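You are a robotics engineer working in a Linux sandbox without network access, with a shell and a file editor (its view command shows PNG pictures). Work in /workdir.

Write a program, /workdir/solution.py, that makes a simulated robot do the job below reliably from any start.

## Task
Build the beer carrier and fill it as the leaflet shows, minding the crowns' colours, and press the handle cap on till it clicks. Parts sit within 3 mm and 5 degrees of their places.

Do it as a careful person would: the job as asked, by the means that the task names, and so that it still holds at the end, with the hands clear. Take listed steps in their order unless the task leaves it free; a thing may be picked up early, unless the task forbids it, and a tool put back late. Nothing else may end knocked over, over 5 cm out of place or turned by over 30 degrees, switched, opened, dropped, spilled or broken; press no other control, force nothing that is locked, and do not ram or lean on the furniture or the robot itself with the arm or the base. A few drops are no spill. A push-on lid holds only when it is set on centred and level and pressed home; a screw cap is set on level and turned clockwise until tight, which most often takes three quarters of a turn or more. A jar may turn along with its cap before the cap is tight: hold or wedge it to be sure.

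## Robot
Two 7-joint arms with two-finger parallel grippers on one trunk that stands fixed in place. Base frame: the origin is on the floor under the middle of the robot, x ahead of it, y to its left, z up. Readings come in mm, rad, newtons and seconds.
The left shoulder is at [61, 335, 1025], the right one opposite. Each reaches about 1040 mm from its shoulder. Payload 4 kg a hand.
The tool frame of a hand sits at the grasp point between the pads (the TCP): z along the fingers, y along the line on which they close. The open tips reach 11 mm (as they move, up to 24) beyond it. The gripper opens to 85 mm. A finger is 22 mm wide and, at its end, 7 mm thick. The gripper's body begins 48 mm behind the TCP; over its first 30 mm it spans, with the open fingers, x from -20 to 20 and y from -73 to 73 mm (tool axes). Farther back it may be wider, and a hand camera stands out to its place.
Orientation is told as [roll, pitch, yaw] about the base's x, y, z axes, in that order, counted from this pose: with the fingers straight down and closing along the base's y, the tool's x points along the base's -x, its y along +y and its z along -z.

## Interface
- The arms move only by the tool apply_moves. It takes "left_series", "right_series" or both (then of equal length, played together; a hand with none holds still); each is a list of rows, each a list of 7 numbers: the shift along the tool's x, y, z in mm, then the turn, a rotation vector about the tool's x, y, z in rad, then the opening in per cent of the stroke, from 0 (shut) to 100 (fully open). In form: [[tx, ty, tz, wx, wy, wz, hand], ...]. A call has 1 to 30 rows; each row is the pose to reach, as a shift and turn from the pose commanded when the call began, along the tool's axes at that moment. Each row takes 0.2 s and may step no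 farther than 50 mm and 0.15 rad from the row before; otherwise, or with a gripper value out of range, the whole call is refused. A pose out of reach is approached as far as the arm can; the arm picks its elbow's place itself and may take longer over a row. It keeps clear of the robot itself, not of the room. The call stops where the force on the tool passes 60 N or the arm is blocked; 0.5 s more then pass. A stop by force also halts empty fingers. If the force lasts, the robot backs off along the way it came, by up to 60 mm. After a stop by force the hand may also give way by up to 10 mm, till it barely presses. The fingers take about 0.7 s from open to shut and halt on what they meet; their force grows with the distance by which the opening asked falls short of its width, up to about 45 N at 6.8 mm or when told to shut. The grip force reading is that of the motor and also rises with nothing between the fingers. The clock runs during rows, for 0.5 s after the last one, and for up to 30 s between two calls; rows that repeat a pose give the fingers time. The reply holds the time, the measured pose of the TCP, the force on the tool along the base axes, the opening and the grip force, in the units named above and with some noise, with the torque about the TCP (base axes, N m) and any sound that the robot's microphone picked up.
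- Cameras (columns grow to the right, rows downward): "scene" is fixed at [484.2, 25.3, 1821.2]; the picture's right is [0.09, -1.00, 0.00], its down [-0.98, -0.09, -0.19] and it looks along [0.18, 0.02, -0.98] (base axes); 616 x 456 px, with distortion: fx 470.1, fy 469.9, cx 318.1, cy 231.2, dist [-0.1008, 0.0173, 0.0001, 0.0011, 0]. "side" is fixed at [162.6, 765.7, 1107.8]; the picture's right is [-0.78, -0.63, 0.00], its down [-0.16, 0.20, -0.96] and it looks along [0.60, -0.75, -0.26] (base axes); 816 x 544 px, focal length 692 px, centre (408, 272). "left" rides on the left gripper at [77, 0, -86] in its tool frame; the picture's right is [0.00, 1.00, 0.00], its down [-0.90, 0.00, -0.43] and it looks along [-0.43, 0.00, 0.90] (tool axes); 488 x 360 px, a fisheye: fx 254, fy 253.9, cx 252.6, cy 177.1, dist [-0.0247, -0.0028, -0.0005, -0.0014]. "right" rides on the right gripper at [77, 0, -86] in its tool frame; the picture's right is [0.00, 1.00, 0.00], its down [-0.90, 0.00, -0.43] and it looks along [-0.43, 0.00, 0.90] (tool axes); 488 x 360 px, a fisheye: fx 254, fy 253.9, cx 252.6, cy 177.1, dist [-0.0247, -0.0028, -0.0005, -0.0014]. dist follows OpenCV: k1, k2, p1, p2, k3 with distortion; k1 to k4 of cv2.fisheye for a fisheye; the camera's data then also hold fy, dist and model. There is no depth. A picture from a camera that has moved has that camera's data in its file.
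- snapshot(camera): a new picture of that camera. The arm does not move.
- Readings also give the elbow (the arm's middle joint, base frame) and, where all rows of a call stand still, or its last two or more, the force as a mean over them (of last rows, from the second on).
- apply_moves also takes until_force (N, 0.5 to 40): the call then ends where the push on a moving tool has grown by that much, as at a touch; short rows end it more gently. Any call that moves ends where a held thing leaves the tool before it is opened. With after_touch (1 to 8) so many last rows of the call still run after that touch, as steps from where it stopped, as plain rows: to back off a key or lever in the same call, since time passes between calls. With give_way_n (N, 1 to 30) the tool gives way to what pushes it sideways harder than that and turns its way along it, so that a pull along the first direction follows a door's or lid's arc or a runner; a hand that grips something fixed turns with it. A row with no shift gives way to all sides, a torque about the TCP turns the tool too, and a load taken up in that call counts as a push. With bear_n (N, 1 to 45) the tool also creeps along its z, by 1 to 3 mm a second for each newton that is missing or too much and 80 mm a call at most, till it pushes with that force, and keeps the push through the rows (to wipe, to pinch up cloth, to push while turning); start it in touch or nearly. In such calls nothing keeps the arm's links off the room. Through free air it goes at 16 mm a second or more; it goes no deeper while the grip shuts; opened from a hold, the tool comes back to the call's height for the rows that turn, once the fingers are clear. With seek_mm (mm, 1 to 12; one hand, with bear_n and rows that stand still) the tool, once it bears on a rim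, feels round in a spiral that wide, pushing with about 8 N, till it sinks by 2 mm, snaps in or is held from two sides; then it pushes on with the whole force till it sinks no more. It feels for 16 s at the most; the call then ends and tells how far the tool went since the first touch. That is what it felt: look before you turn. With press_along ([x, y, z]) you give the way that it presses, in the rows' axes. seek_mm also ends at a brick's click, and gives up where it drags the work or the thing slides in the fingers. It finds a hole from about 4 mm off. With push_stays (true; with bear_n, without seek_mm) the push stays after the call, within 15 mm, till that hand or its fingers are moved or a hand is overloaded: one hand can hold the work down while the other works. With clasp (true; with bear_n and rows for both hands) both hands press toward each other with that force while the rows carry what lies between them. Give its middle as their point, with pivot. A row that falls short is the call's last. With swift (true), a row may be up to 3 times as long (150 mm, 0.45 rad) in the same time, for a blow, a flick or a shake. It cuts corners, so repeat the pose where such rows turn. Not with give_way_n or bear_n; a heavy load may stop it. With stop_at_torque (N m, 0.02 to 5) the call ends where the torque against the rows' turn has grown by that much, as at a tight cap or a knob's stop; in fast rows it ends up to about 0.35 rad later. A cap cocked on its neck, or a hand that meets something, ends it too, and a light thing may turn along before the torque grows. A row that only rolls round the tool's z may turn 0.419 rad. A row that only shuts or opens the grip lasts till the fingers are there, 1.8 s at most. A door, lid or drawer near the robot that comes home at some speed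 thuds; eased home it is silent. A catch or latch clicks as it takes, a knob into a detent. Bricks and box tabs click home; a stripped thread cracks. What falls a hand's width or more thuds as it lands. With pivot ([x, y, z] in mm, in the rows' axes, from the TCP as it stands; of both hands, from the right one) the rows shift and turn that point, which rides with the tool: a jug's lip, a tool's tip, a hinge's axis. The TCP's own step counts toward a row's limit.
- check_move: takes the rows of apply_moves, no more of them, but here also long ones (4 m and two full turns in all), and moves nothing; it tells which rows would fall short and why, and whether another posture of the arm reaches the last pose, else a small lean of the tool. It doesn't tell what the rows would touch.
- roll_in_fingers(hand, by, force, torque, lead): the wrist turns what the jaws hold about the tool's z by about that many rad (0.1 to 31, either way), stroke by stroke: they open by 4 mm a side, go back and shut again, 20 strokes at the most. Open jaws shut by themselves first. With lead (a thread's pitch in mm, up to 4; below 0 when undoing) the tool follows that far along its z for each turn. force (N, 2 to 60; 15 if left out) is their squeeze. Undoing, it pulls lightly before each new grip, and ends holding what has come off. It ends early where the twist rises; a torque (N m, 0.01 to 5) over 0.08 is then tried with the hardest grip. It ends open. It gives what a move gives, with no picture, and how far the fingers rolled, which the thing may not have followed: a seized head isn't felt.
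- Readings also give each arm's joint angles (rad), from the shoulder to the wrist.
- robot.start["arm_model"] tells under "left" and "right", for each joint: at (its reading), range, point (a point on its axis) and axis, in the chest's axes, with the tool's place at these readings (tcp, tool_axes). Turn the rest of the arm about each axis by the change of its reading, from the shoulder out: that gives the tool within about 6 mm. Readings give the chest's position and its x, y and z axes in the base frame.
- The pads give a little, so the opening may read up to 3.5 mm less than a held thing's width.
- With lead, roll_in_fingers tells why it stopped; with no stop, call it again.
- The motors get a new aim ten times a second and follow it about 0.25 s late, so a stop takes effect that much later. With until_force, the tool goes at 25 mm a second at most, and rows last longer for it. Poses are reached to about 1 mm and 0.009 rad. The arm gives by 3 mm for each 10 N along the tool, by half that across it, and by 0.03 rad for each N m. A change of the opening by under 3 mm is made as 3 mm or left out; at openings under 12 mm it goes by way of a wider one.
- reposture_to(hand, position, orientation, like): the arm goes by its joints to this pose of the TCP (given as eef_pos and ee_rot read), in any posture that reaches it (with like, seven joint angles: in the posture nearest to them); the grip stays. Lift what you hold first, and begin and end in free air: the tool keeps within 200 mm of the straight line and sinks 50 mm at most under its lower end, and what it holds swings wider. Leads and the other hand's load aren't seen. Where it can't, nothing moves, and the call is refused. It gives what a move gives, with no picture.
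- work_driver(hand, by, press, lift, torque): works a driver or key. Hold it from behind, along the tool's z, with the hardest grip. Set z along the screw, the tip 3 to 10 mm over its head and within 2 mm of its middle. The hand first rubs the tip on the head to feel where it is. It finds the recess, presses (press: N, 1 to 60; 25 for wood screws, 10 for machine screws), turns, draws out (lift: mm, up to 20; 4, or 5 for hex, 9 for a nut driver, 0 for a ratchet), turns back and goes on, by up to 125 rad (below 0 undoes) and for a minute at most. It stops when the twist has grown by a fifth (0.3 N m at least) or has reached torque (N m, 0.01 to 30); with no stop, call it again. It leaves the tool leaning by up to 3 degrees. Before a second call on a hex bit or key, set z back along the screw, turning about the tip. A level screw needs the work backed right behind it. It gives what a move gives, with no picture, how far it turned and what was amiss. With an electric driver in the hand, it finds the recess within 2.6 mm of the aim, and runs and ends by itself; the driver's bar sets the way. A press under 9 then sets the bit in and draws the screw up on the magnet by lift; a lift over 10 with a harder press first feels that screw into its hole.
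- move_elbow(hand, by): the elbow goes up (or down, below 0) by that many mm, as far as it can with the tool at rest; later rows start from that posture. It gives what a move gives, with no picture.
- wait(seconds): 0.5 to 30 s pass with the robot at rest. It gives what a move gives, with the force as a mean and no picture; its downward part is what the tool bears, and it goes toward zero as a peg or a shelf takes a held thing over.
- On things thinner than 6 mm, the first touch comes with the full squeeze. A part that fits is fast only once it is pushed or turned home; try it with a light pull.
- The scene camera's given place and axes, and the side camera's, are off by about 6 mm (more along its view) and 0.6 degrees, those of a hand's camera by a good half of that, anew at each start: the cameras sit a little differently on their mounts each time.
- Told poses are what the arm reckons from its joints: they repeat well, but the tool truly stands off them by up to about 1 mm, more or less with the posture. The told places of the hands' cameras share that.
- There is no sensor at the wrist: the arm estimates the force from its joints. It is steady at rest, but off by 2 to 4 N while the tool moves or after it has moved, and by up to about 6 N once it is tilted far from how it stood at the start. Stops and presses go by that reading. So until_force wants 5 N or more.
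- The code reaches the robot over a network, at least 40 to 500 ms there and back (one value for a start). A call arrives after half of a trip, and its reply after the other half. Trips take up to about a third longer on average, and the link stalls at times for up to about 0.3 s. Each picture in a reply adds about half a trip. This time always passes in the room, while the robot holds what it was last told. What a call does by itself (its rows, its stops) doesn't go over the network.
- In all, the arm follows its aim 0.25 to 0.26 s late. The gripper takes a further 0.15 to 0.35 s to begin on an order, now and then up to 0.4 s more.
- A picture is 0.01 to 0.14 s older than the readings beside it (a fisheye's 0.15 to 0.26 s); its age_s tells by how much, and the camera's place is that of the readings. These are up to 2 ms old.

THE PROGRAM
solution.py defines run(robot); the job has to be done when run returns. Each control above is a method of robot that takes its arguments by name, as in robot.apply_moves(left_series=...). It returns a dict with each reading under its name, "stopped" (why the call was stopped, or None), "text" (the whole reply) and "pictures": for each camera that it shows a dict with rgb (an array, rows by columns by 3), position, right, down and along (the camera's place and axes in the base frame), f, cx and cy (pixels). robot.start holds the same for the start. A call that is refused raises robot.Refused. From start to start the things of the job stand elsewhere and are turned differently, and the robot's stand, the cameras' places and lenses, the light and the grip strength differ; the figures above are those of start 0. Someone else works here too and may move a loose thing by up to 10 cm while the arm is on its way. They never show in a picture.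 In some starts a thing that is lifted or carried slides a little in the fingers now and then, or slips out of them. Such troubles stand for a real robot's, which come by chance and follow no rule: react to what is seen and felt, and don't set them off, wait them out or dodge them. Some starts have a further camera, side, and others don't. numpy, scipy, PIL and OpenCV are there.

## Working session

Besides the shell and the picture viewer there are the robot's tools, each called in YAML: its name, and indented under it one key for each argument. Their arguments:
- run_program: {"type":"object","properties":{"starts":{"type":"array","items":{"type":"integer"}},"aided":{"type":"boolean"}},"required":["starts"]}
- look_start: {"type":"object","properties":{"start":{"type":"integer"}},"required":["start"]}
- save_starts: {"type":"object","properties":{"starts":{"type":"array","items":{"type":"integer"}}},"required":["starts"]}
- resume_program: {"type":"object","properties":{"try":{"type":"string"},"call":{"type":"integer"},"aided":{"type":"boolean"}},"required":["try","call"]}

Start 0 reads:
time_s: 0.0
left_eef_pos: [440.3, 130.9, 1079.1]
left_ee_rot: [0.0, 0.0, -0.002]
left_wrist_force: [0.0, 0.0, 0.0]
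left_moment: [0.0, 0.0, 0.0]
left_finger_gap: 85.1
left_finger_force: 0.1
left_joint angles: [0.112, 0.33, -0.527, 1.401, 0.164, 1.454, 2.508]
left_elbow: [193.1, 321.0, 1424.0]
right_eef_pos: [425.4, -173.8, 1082.4]
right_ee_rot: [0.0, 0.0, 0.0]
right_wrist_force: [0.0, 0.0, 0.0]
right_moment: [0.0, 0.0, 0.0]
right_finger_gap: 85.1
right_finger_force: 0.1
right_joint angles: [-0.185, 0.293, -0.794, 1.487, 0.209, 1.449, 2.529]
right_elbow: [174.2, -359.0, 1429.1]
chest position: [-0.2, 0.1, 1024.8]
chest axes: [[1.0, 0.0, 0.0], [0.0, 1.0, 0.0], [0.0, 0.0, 1.0]]
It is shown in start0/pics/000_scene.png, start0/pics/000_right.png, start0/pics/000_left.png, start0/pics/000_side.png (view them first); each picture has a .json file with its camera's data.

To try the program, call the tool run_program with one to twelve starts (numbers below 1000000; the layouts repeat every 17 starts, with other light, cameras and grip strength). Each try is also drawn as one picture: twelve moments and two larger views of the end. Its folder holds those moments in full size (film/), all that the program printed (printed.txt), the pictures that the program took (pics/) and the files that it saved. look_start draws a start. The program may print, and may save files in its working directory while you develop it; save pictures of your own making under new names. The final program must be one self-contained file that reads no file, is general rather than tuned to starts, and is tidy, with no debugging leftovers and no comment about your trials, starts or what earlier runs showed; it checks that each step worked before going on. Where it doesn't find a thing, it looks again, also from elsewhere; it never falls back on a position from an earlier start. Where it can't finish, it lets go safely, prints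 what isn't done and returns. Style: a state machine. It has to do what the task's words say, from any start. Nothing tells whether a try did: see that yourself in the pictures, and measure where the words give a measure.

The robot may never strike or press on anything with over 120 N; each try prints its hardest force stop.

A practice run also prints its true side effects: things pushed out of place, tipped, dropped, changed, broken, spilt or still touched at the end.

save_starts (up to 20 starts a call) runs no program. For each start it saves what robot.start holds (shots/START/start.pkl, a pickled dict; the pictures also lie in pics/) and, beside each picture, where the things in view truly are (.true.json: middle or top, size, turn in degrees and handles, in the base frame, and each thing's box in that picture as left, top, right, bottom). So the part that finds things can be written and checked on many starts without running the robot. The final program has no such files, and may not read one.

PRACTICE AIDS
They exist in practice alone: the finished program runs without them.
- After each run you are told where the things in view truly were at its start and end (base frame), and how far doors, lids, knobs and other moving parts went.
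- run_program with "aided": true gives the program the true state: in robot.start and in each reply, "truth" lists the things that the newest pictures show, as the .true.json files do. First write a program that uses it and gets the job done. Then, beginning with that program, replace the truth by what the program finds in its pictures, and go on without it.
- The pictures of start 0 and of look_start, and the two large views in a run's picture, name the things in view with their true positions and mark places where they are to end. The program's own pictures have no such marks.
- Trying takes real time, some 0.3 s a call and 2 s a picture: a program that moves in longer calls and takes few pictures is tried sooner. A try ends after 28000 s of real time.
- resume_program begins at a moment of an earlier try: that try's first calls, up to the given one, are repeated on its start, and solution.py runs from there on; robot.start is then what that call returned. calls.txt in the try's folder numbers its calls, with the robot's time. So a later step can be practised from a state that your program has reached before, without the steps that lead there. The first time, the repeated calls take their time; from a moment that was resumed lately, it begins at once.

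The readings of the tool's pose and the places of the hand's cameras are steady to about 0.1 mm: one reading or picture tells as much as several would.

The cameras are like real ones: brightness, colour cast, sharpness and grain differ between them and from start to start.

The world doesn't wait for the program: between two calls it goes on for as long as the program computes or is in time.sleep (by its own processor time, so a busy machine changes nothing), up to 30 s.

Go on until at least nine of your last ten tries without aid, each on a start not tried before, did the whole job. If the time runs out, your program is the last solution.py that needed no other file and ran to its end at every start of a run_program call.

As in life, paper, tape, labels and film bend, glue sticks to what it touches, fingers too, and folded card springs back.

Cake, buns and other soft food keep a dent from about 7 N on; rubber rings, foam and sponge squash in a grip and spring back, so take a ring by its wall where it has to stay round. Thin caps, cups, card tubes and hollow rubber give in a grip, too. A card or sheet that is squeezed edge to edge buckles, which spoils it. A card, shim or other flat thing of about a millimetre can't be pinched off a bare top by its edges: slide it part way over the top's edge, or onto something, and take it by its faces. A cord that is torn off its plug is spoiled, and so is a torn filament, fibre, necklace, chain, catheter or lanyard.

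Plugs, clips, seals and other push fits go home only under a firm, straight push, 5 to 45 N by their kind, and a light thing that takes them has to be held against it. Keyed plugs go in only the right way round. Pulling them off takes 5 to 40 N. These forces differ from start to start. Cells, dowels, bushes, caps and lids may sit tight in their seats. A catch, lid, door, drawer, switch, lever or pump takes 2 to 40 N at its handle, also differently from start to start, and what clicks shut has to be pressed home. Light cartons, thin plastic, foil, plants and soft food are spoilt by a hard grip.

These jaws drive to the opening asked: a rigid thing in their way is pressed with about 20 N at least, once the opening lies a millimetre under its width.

```bash
cd /workdir; ls -laR . | head -60; for f in start0/pics/*.json; do echo $f; cat $f; echo; done; nproc; free -g; python3 -V
```

```text
.:
total 16
drwxr-xr-x  4 agent agent 4096 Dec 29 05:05 .
drwxr-xr-x 22 root  root  4096 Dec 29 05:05 ..
drwxr-xr-x  2 agent agent 4096 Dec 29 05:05 pics
drwxr-xr-x  3 agent agent 4096 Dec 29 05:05 start0

./pics:
total 8
drwxr-xr-x 2 agent agent 4096 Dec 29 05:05 .
drwxr-xr-x 4 agent agent 4096 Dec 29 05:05 ..

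./start0:
total 12
drwxr-xr-x 3 agent agent 4096 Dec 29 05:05 .
drwxr-xr-x 4 agent agent 4096 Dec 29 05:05 ..
drwxr-xr-x 2 agent agent 4096 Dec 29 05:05 pics

./start0/pics:
total 1752
drwxr-xr-x 2 agent agent   4096 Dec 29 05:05 .
drwxr-xr-x 3 agent agent   4096 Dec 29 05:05 ..
-rw-r--r-- 1 agent agent    274 Jan  1  1970 000_left.json
-rw-r--r-- 1 agent agent 303366 Jan  1  1970 000_left.png
-rw-r--r-- 1 agent agent    273 Jan  1  1970 000_right.json
-rw-r--r-- 1 agent agent 270294 Jan  1  1970 000_right.png
-rw-r--r-- 1 agent agent    272 Jan  1  1970 000_scene.json
-rw-r--r-- 1 agent agent 427702 Jan  1  1970 000_scene.png
-rw-r--r-- 1 agent agent    197 Jan  1  1970 000_side.json
-rw-r--r-- 1 agent agent 758635 Jan  1  1970 000_side.png
start0/pics/000_left.json
{"position": [362.9, 130.6, 1166.1], "right": [0.0015, 1.0, -0.0007], "down": [0.9025, -0.0011, 0.4306], "along": [0.4306, -0.0013, -0.9025], "f": 254.0, "cx": 252.6, "cy": 177.1, "fy": 253.9, "dist": [-0.0247, -0.0028, -0.0005, -0.0014], "model": "fisheye", "age_s": 0.218}
start0/pics/000_right.json
{"position": [349.4, -173.9, 1167.9], "right": [-0.0001, 1.0, -0.0007], "down": [0.9023, 0.0004, 0.431], "along": [0.431, -0.0006, -0.9023], "f": 254.0, "cx": 252.6, "cy": 177.1, "fy": 253.9, "dist": [-0.0247, -0.0028, -0.0005, -0.0014], "model": "fisheye", "age_s": 0.183}
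start0/pics/000_scene.json
{"position": [484.2, 25.3, 1821.2], "right": [0.0948, -0.9955, 0.0], "down": [-0.9783, -0.0932, -0.1852], "along": [0.1844, 0.0176, -0.9827], "f": 470.1, "cx": 318.1, "cy": 231.2, "fy": 469.9, "dist": [-0.1008, 0.0173, 0.0001, 0.0011, 0], "model": "radial", "age_s": 0.05}
start0/pics/000_side.json
{"position": [162.6, 765.7, 1107.8], "right": [-0.7795, -0.6263, 0.0], "down": [-0.1646, 0.2049, -0.9648], "along": [0.6043, -0.7521, -0.2629], "f": 691.7, "cx": 408.0, "cy": 272.0, "age_s": 0.116}
2
               total        used        free      shared  buff/cache   available
Mem:               3           0           3           0           0           3
Swap:              0           0           0
Python 3.13.15
```

View /workdir/start0/pics/000_scene.png

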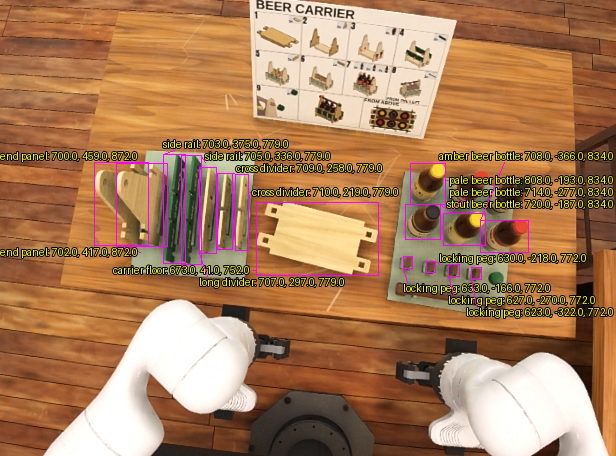

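View /workdir/start0/pics/000_right.png

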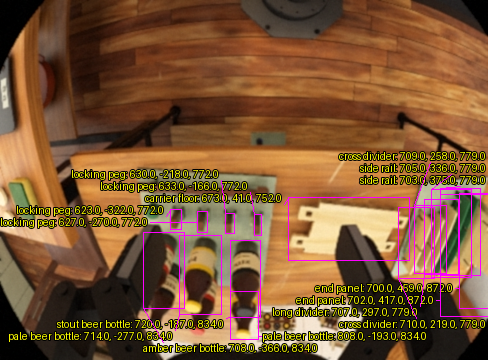

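View /workdir/start0/pics/000_left.png

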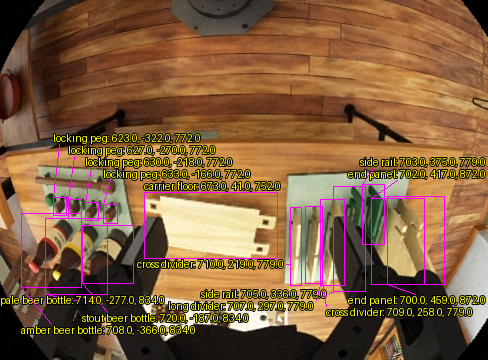

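View /workdir/start0/pics/000_side.png

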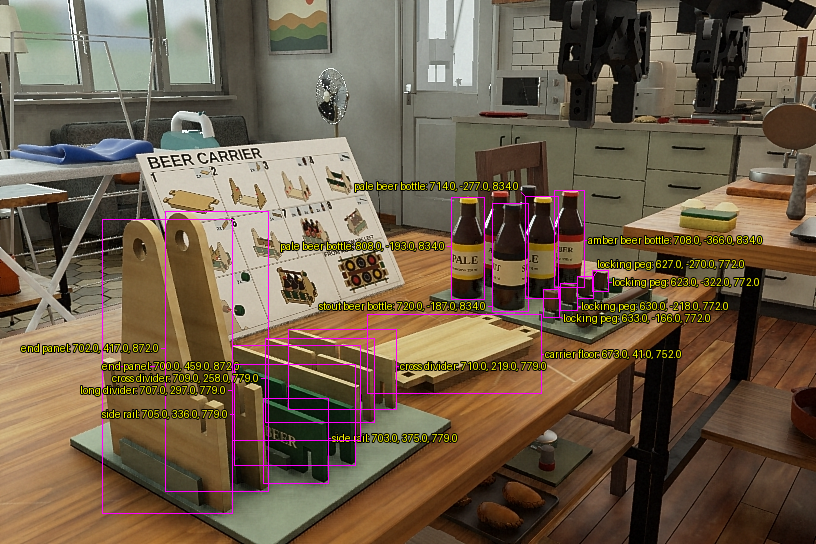

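save_starts:
  starts: [0,1,2,3,4,5,6,7,8,9,10,11,12,13,14,15,16]

```text
shots/0: start.pkl, pics/000_scene.true.json, pics/000_right.true.json, pics/000_left.true.json, pics/000_side.true.json
shots/1: start.pkl, pics/000_scene.true.json, pics/000_right.true.json, pics/000_left.true.json, pics/000_side.true.json
shots/2: start.pkl, pics/000_scene.true.json, pics/000_right.true.json, pics/000_left.true.json, pics/000_side.true.json
shots/3: start.pkl, pics/000_scene.true.json, pics/000_right.true.json, pics/000_left.true.json, pics/000_side.true.json
shots/4: start.pkl, pics/000_scene.true.json, pics/000_right.true.json, pics/000_left.true.json, pics/000_side.true.json
shots/5: start.pkl, pics/000_scene.true.json, pics/000_right.true.json, pics/000_left.true.json, pics/000_side.true.json
shots/6: start.pkl, pics/000_scene.true.json, pics/000_right.true.json, pics/000_left.true.json, pics/000_side.true.json
shots/7: start.pkl, pics/000_scene.true.json, pics/000_right.true.json, pics/000_left.true.json, pics/000_side.true.json
shots/8: start.pkl, pics/000_scene.true.json, pics/000_right.true.json, pics/000_left.true.json, pics/000_side.true.json
shots/9: start.pkl, pics/000_scene.true.json, pics/000_right.true.json, pics/000_left.true.json, pics/000_side.true.json
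shots/10: start.pkl, pics/000_scene.true.json, pics/000_right.true.json, pics/000_left.true.json, pics/000_side.true.json
shots/11: start.pkl, pics/000_scene.true.json, pics/000_right.true.json, pics/000_left.true.json, pics/000_side.true.json
shots/12: start.pkl, pics/000_scene.true.json, pics/000_right.true.json, pics/000_left.true.json, pics/000_side.true.json
shots/13: start.pkl, pics/000_scene.true.json, pics/000_right.true.json, pics/000_left.true.json, pics/000_side.true.json
shots/14: start.pkl, pics/000_scene.true.json, pics/000_right.true.json, pics/000_left.true.json, pics/000_side.true.json
shots/15: start.pkl, pics/000_scene.true.json, pics/000_right.true.json, pics/000_left.true.json, pics/000_side.true.json
shots/16: start.pkl, pics/000_scene.true.json, pics/000_right.true.json, pics/000_left.true.json, pics/000_side.true.json
```

```bash
cd /workdir; ls -la shots/0 shots/0/pics shots/1/pics; cat shots/0/pics/000_scene.true.json; echo; python3 -c "
import pickle
d=pickle.load(open('shots/0/start.pkl','rb'))
for k,v in d.items():
    if k=='pictures':
        for c,p in v.items(): print(c,{a:(b if a!='rgb' else b.shape) for a,b in p.items()})
    else: print(k,repr(v))
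"; pip list 2>/dev/null
```

```text
shots/0:
total 3172
drwxr-xr-x  3 agent agent    4096 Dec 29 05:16 .
drwxr-xr-x 19 agent agent    4096 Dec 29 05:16 ..
drwxr-xr-x  2 agent agent    4096 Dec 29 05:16 pics
-rw-r--r--  1 agent agent 3233799 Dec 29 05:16 start.pkl

shots/0/pics:
total 1740
drwxr-xr-x 2 agent agent   4096 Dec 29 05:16 .
drwxr-xr-x 3 agent agent   4096 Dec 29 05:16 ..
-rw-r--r-- 1 agent agent    274 Jan  1  1970 000_left.json
-rw-r--r-- 1 agent agent 297359 Jan  1  1970 000_left.png
-rw-r--r-- 1 agent agent   2732 Jan  1  1970 000_left.true.json
-rw-r--r-- 1 agent agent    273 Jan  1  1970 000_right.json
-rw-r--r-- 1 agent agent 260976 Jan  1  1970 000_right.png
-rw-r--r-- 1 agent agent   2771 Jan  1  1970 000_right.true.json
-rw-r--r-- 1 agent agent    272 Jan  1  1970 000_scene.json
-rw-r--r-- 1 agent agent 419558 Jan  1  1970 000_scene.png
-rw-r--r-- 1 agent agent   2770 Jan  1  1970 000_scene.true.json
-rw-r--r-- 1 agent agent    197 Jan  1  1970 000_side.json
-rw-r--r-- 1 agent agent 757736 Jan  1  1970 000_side.png
-rw-r--r-- 1 agent agent   2771 Jan  1  1970 000_side.true.json

shots/1/pics:
total 1792
drwxr-xr-x 2 agent agent   4096 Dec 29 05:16 .
drwxr-xr-x 3 agent agent   4096 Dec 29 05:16 ..
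-rw-r--r-- 1 agent agent    273 Jan  1  1970 000_left.json
-rw-r--r-- 1 agent agent 306506 Jan  1  1970 000_left.png
-rw-r--r-- 1 agent agent   2739 Jan  1  1970 000_left.true.json
-rw-r--r-- 1 agent agent    268 Jan  1  1970 000_right.json
-rw-r--r-- 1 agent agent 269265 Jan  1  1970 000_right.png
-rw-r--r-- 1 agent agent   2749 Jan  1  1970 000_right.true.json
-rw-r--r-- 1 agent agent    274 Jan  1  1970 000_scene.json
-rw-r--r-- 1 agent agent 487282 Jan  1  1970 000_scene.png
-rw-r--r-- 1 agent agent   2777 Jan  1  1970 000_scene.true.json
-rw-r--r-- 1 agent agent    195 Jan  1  1970 000_side.json
-rw-r--r-- 1 agent agent 727988 Jan  1  1970 000_side.png
-rw-r--r-- 1 agent agent   2777 Jan  1  1970 000_side.true.json
{"time_s": 0.0, "things": [{"name": "carrier floor", "centre": [673.0, 41.0, 752.0], "size": [264.0, 126.0, 24.0], "yaw": -99.0, "tilt": 0, "foot_top_z": [740.0, 764.0], "box": [256, 202, 378, 275]}, {"name": "end panel", "centre": [700.0, 459.0, 872.0], "size": [170.0, 9.0, 247.0], "yaw": 3.0, "tilt": 0, "foot_top_z": [749.0, 996.0], "box": [94, 162, 148, 245]}, {"name": "end panel", "centre": [702.0, 417.0, 872.0], "size": [170.0, 9.0, 247.0], "yaw": 3.0, "tilt": 0, "foot_top_z": [749.0, 996.0], "box": [116, 163, 167, 246]}, {"name": "side rail", "centre": [703.0, 375.0, 779.0], "size": [244.0, 6.0, 60.0], "yaw": 3.0, "tilt": 0, "foot_top_z": [749.0, 809.0], "box": [163, 154, 185, 263]}, {"name": "side rail", "centre": [705.0, 336.0, 779.0], "size": [244.0, 6.0, 60.0], "yaw": 3.0, "tilt": 0, "foot_top_z": [749.0, 809.0], "box": [181, 155, 201, 264]}, {"name": "long divider", "centre": [707.0, 297.0, 779.0], "size": [191.0, 6.0, 60.0], "yaw": 3.0, "tilt": 0, "foot_top_z": [749.0, 809.0], "box": [199, 167, 216, 253]}, {"name": "cross divider", "centre": [709.0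, 258.0, 779.0], "size": [164.0, 6.0, 60.0], "yaw": 3.0, "tilt": 0, "foot_top_z": [749.0, 809.0], "box": [217, 173, 232, 249]}, {"name": "cross divider", "centre": [710.0, 219.0, 779.0], "size": [164.0, 6.0, 60.0], "yaw": 3.0, "tilt": 0, "foot_top_z": [749.0, 809.0], "box": [235, 174, 248, 250]}, {"name": "locking peg", "centre": [633.0, -166.0, 772.0], "size": [12.0, 22.0, 47.0], "yaw": -94.0, "tilt": 0, "foot_top_z": [749.0, 796.0], "box": [403, 256, 412, 268]}, {"name": "locking peg", "centre": [630.0, -218.0, 772.0], "size": [12.0, 22.0, 47.0], "yaw": -94.0, "tilt": 0, "foot_top_z": [749.0, 796.0], "box": [426, 261, 435, 272]}, {"name": "locking peg", "centre": [627.0, -270.0, 772.0], "size": [12.0, 22.0, 47.0], "yaw": -94.0, "tilt": 0, "foot_top_z": [749.0, 796.0], "box": [448, 264, 459, 276]}, {"name": "locking peg", "centre": [623.0, -322.0, 772.0], "size": [12.0, 22.0, 47.0], "yaw": -94.0, "tilt": 0, "foot_top_z": [749.0, 796.0], "box": [471, 267, 481, 279]}, {"name": "stout beer bottle", "centre": [720.0, -187.0, 834.0], "size": [55.0, 55.0, 170.0], "yaw": -144.0, "tilt": 0, "foot_top_z": [749.0, 919.0], "box": [405, 204, 440, 239]}, {"name": "pale beer bottle", "centre": [714.0, -277.0, 834.0], "size": [55.0, 55.0, 170.0], "yaw": -119.0, "tilt": 0, "foot_top_z": [749.0, 919.0], "box": [443, 213, 485, 245]}, {"name": "amber beer bottle", "centre": [708.0, -366.0, 834.0], "size": [55.0, 55.0, 170.0], "yaw": -94.0, "tilt": 0, "foot_top_z": [749.0, 919.0], "box": [480, 220, 528, 252]}, {"name": "pale beer bottle", "centre": [808.0, -193.0, 834.0], "size": [55.0, 55.0, 170.0], "yaw": -69.0, "tilt": 0, "foot_top_z": [749.0, 919.0], "box": [410, 163, 445, 204]}]}
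stopped None
text 'time_s: 0.0\nleft_eef_pos: [440.3, 130.9, 1079.1]\nleft_ee_rot: [0.0, 0.0, -0.002]\nleft_wrist_force: [0.0, 0.0, 0.0]\nleft_moment: [0.0, 0.0, 0.0]\nleft_finger_gap: 85.1\nleft_finger_force: 0.1\nleft_joint angles: [0.112, 0.33, -0.527, 1.401, 0.164, 1.454, 2.508]\nleft_elbow: [193.1, 321.0, 1424.0]\nright_eef_pos: [425.4, -173.8, 1082.4]\nright_ee_rot: [0.0, 0.0, 0.0]\nright_wrist_force: [0.0, 0.0, 0.0]\nright_moment: [0.0, 0.0, 0.0]\nright_finger_gap: 85.1\nright_finger_force: 0.1\nright_joint angles: [-0.185, 0.293, -0.794, 1.487, 0.209, 1.449, 2.529]\nright_elbow: [174.2, -359.0, 1429.1]\nchest position: [-0.2, 0.1, 1024.8]\nchest axes: [[1.0, 0.0, 0.0], [0.0, 1.0, 0.0], [0.0, 0.0, 1.0]]'
time_s 0.0
left_eef_pos [440.3, 130.9, 1079.1]
left_ee_rot [0.0, 0.0, -0.002]
left_wrist_force [0.0, 0.0, 0.0]
left_moment [0.0, 0.0, 0.0]
left_finger_gap 85.1
left_finger_force 0.1
left_joint angles [0.112, 0.33, -0.527, 1.401, 0.164, 1.454, 2.508]
left_elbow [193.1, 321.0, 1424.0]
right_eef_pos [425.4, -173.8, 1082.4]
right_ee_rot [0.0, 0.0, 0.0]
right_wrist_force [0.0, 0.0, 0.0]
right_moment [0.0, 0.0, 0.0]
right_finger_gap 85.1
right_finger_force 0.1
right_joint angles [-0.185, 0.293, -0.794, 1.487, 0.209, 1.449, 2.529]
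right_elbow [174.2, -359.0, 1429.1]
chest position [-0.2, 0.1, 1024.8]
chest axes [[1.0, 0.0, 0.0], [0.0, 1.0, 0.0], [0.0, 0.0, 1.0]]
scene {'position': array([ 484.2,   25.3, 1821.2]), 'right': array([ 0.0948, -0.9955,  0.    ]), 'down': array([-0.9783, -0.0932, -0.1852]), 'along': array([ 0.1844,  0.0176, -0.9827]), 'f': 470.1, 'cx': 318.1, 'cy': 231.2, 'fy': 469.9, 'dist': array([-1.008e-01,  1.730e-02,  1.000e-04,  1.100e-03,  0.000e+00]), 'model': 'radial', 'age_s': 0.05, 'rgb': (456, 616, 3)}
right {'position': array([ 349.4, -173.9, 1167.9]), 'right': array([-1.e-04,  1.e+00, -7.e-04]), 'down': array([9.023e-01, 4.000e-04, 4.310e-01]), 'along': array([ 4.310e-01, -6.000e-04, -9.023e-01]), 'f': 254.0, 'cx': 252.6, 'cy': 177.1, 'fy': 253.9, 'dist': array([-0.0247, -0.0028, -0.0005, -0.0014]), 'model': 'fisheye', 'age_s': 0.183, 'rgb': (360, 488, 3)}
left {'position': array([ 362.9,  130.6, 1166.1]), 'right': array([ 1.5e-03,  1.0e+00, -7.0e-04]), 'down': array([ 0.9025, -0.0011,  0.4306]), 'along': array([ 0.4306, -0.0013, -0.9025]), 'f': 254.0, 'cx': 252.6, 'cy': 177.1, 'fy': 253.9, 'dist': array([-0.0247, -0.0028, -0.0005, -0.0014]), 'model': 'fisheye', 'age_s': 0.218, 'rgb': (360, 488, 3)}
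side {'position': array([ 162.6,  765.7, 1107.8]), 'right': array([-0.7795, -0.6263,  0.    ]), 'down': array([-0.1646,  0.2049, -0.9648]), 'along': array([ 0.6043, -0.7521, -0.2629]), 'f': 691.7, 'cx': 408.0, 'cy': 272.0, 'age_s': 0.116, 'rgb': (544, 816, 3)}
arm_model {'left': {'at': [0.11135, 0.32917, -0.52779, 1.40167, 0.16476, 1.45438, 2.50804], 'range': [[-3.05433, 3.05433], [-2.19911, 2.19911], [-3.05433, 3.05433], [0.03491, 2.53073], [-3.05433, 3.05433], [-2.04204, 2.04204], [-3.05433, 3.05433]], 'point': [[60.0, 330.0, -128.4], [60.6, 335.3, 0.0], [128.9, 334.1, 199.1], [192.8, 321.4, 399.2], [355.9, 193.6, 376.1], [440.5, 131.0, 363.8], [440.4, 130.9, 196.3]], 'axis': [[0.0, 0.0, -1.0], [0.1111, 0.9938, 0.0], [0.3212, -0.0359, 0.9463], [0.5696, 0.8057, -0.1628], [0.7998, -0.5889, -0.116], [0.5929, 0.8053, 0.0001], [0.0001, 0.0001, -1.0]], 'slides': [False, False, False, False, False, False, False], 'tcp': [440.5, 130.9, 54.3], 'tool_axes': [[-1.0, 0.001, -0.0001], [0.001, 1.0, 0.0001], [0.0001, 0.0001, -1.0]]}, 'right': {'at': [-0.18483, 0.29287, -0.79343, 1.48685, 0.20874, 1.44845, 2.52951], 'range': [[-3.05433, 3.05433], [-2.19911, 2.19911], [-3.05433, 3.05433], [0.03491, 2.53073], [-3.05433, 3.05433], [-2.04204, 2.04204], [-3.05433, 3.05433]], 'point': [[60.0, -330.0, -128.4], [59.0, -335.3, 0.0], [117.5, -352.7, 201.4], [173.8, -358.7, 404.2], [339.6, -234.5, 380.1], [425.5, -173.9, 367.3], [425.5, -173.7, 199.8]], 'axis': [[0.0, 0.0, 1.0], [0.1837, 0.983, 0.0], [-0.2838, 0.053, -0.9574], [-0.5419, 0.8148, 0.2058], [-0.8121, -0.5708, 0.1215], [-0.575, 0.8181, 0.0], [-0.0004, -0.0003, 1.0]], 'slides': [False, False, False, False, False, False, False], 'tcp': [425.5, -173.7, 57.8], 'tool_axes': [[-1.0, -0.0005, -0.0004], [-0.0005, 1.0, 0.0003], [0.0004, 0.0003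, -1.0]]}}
```

```bash
cd /workdir; mkdir -p v; python3 -c "
import cv2,numpy as np,os
im=cv2.imread('shots/0/pics/000_scene.png')
cv2.imwrite('v/a.png',cv2.resize(im[0:150,240:470],None,fx=6,fy=6,interpolation=cv2.INTER_CUBIC))
cv2.imwrite('v/b.png',cv2.resize(im[130:320,80:540],None,fx=3.5,fy=3.5,interpolation=cv2.INTER_CUBIC))
im=cv2.imread('shots/0/pics/000_side.png')
cv2.imwrite('v/c.png',cv2.resize(im[130:544,50:650],None,fx=2.6,fy=2.6,interpolation=cv2.INTER_CUBIC))
ims=[cv2.imread(f'shots/{i}/pics/000_scene.png') for i in range(17)]
print([i.shape for i in ims])
print([os.path.exists(f'shots/{i}/pics/000_side.png') for i in range(17)])
ims=[cv2.resize(i,(616,456)) for i in ims]+[np.zeros((456,616,3),np.uint8)]
cv2.imwrite('v/m1.png',np.vstack([np.hstack(ims[r*3:r*3+3]) for r in range(3)]))
cv2.imwrite('v/m2.png',np.vstack([np.hstack(ims[9+r*3:9+r*3+3]) for r in range(3)]))
"
```

```text
[(456, 616, 3), (456, 616, 3), (456, 616, 3), (456, 616, 3), (456, 616, 3), (456, 616, 3), (456, 616, 3), (456, 616, 3), (456, 616, 3), (456, 616, 3), (456, 616, 3), (456, 616, 3), (456, 616, 3), (456, 616, 3), (456, 616, 3), (456, 616, 3), (456, 616, 3)]
[True, True, True, True, True, True, True, True, True, True, True, True, True, True, True, True, True]
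```

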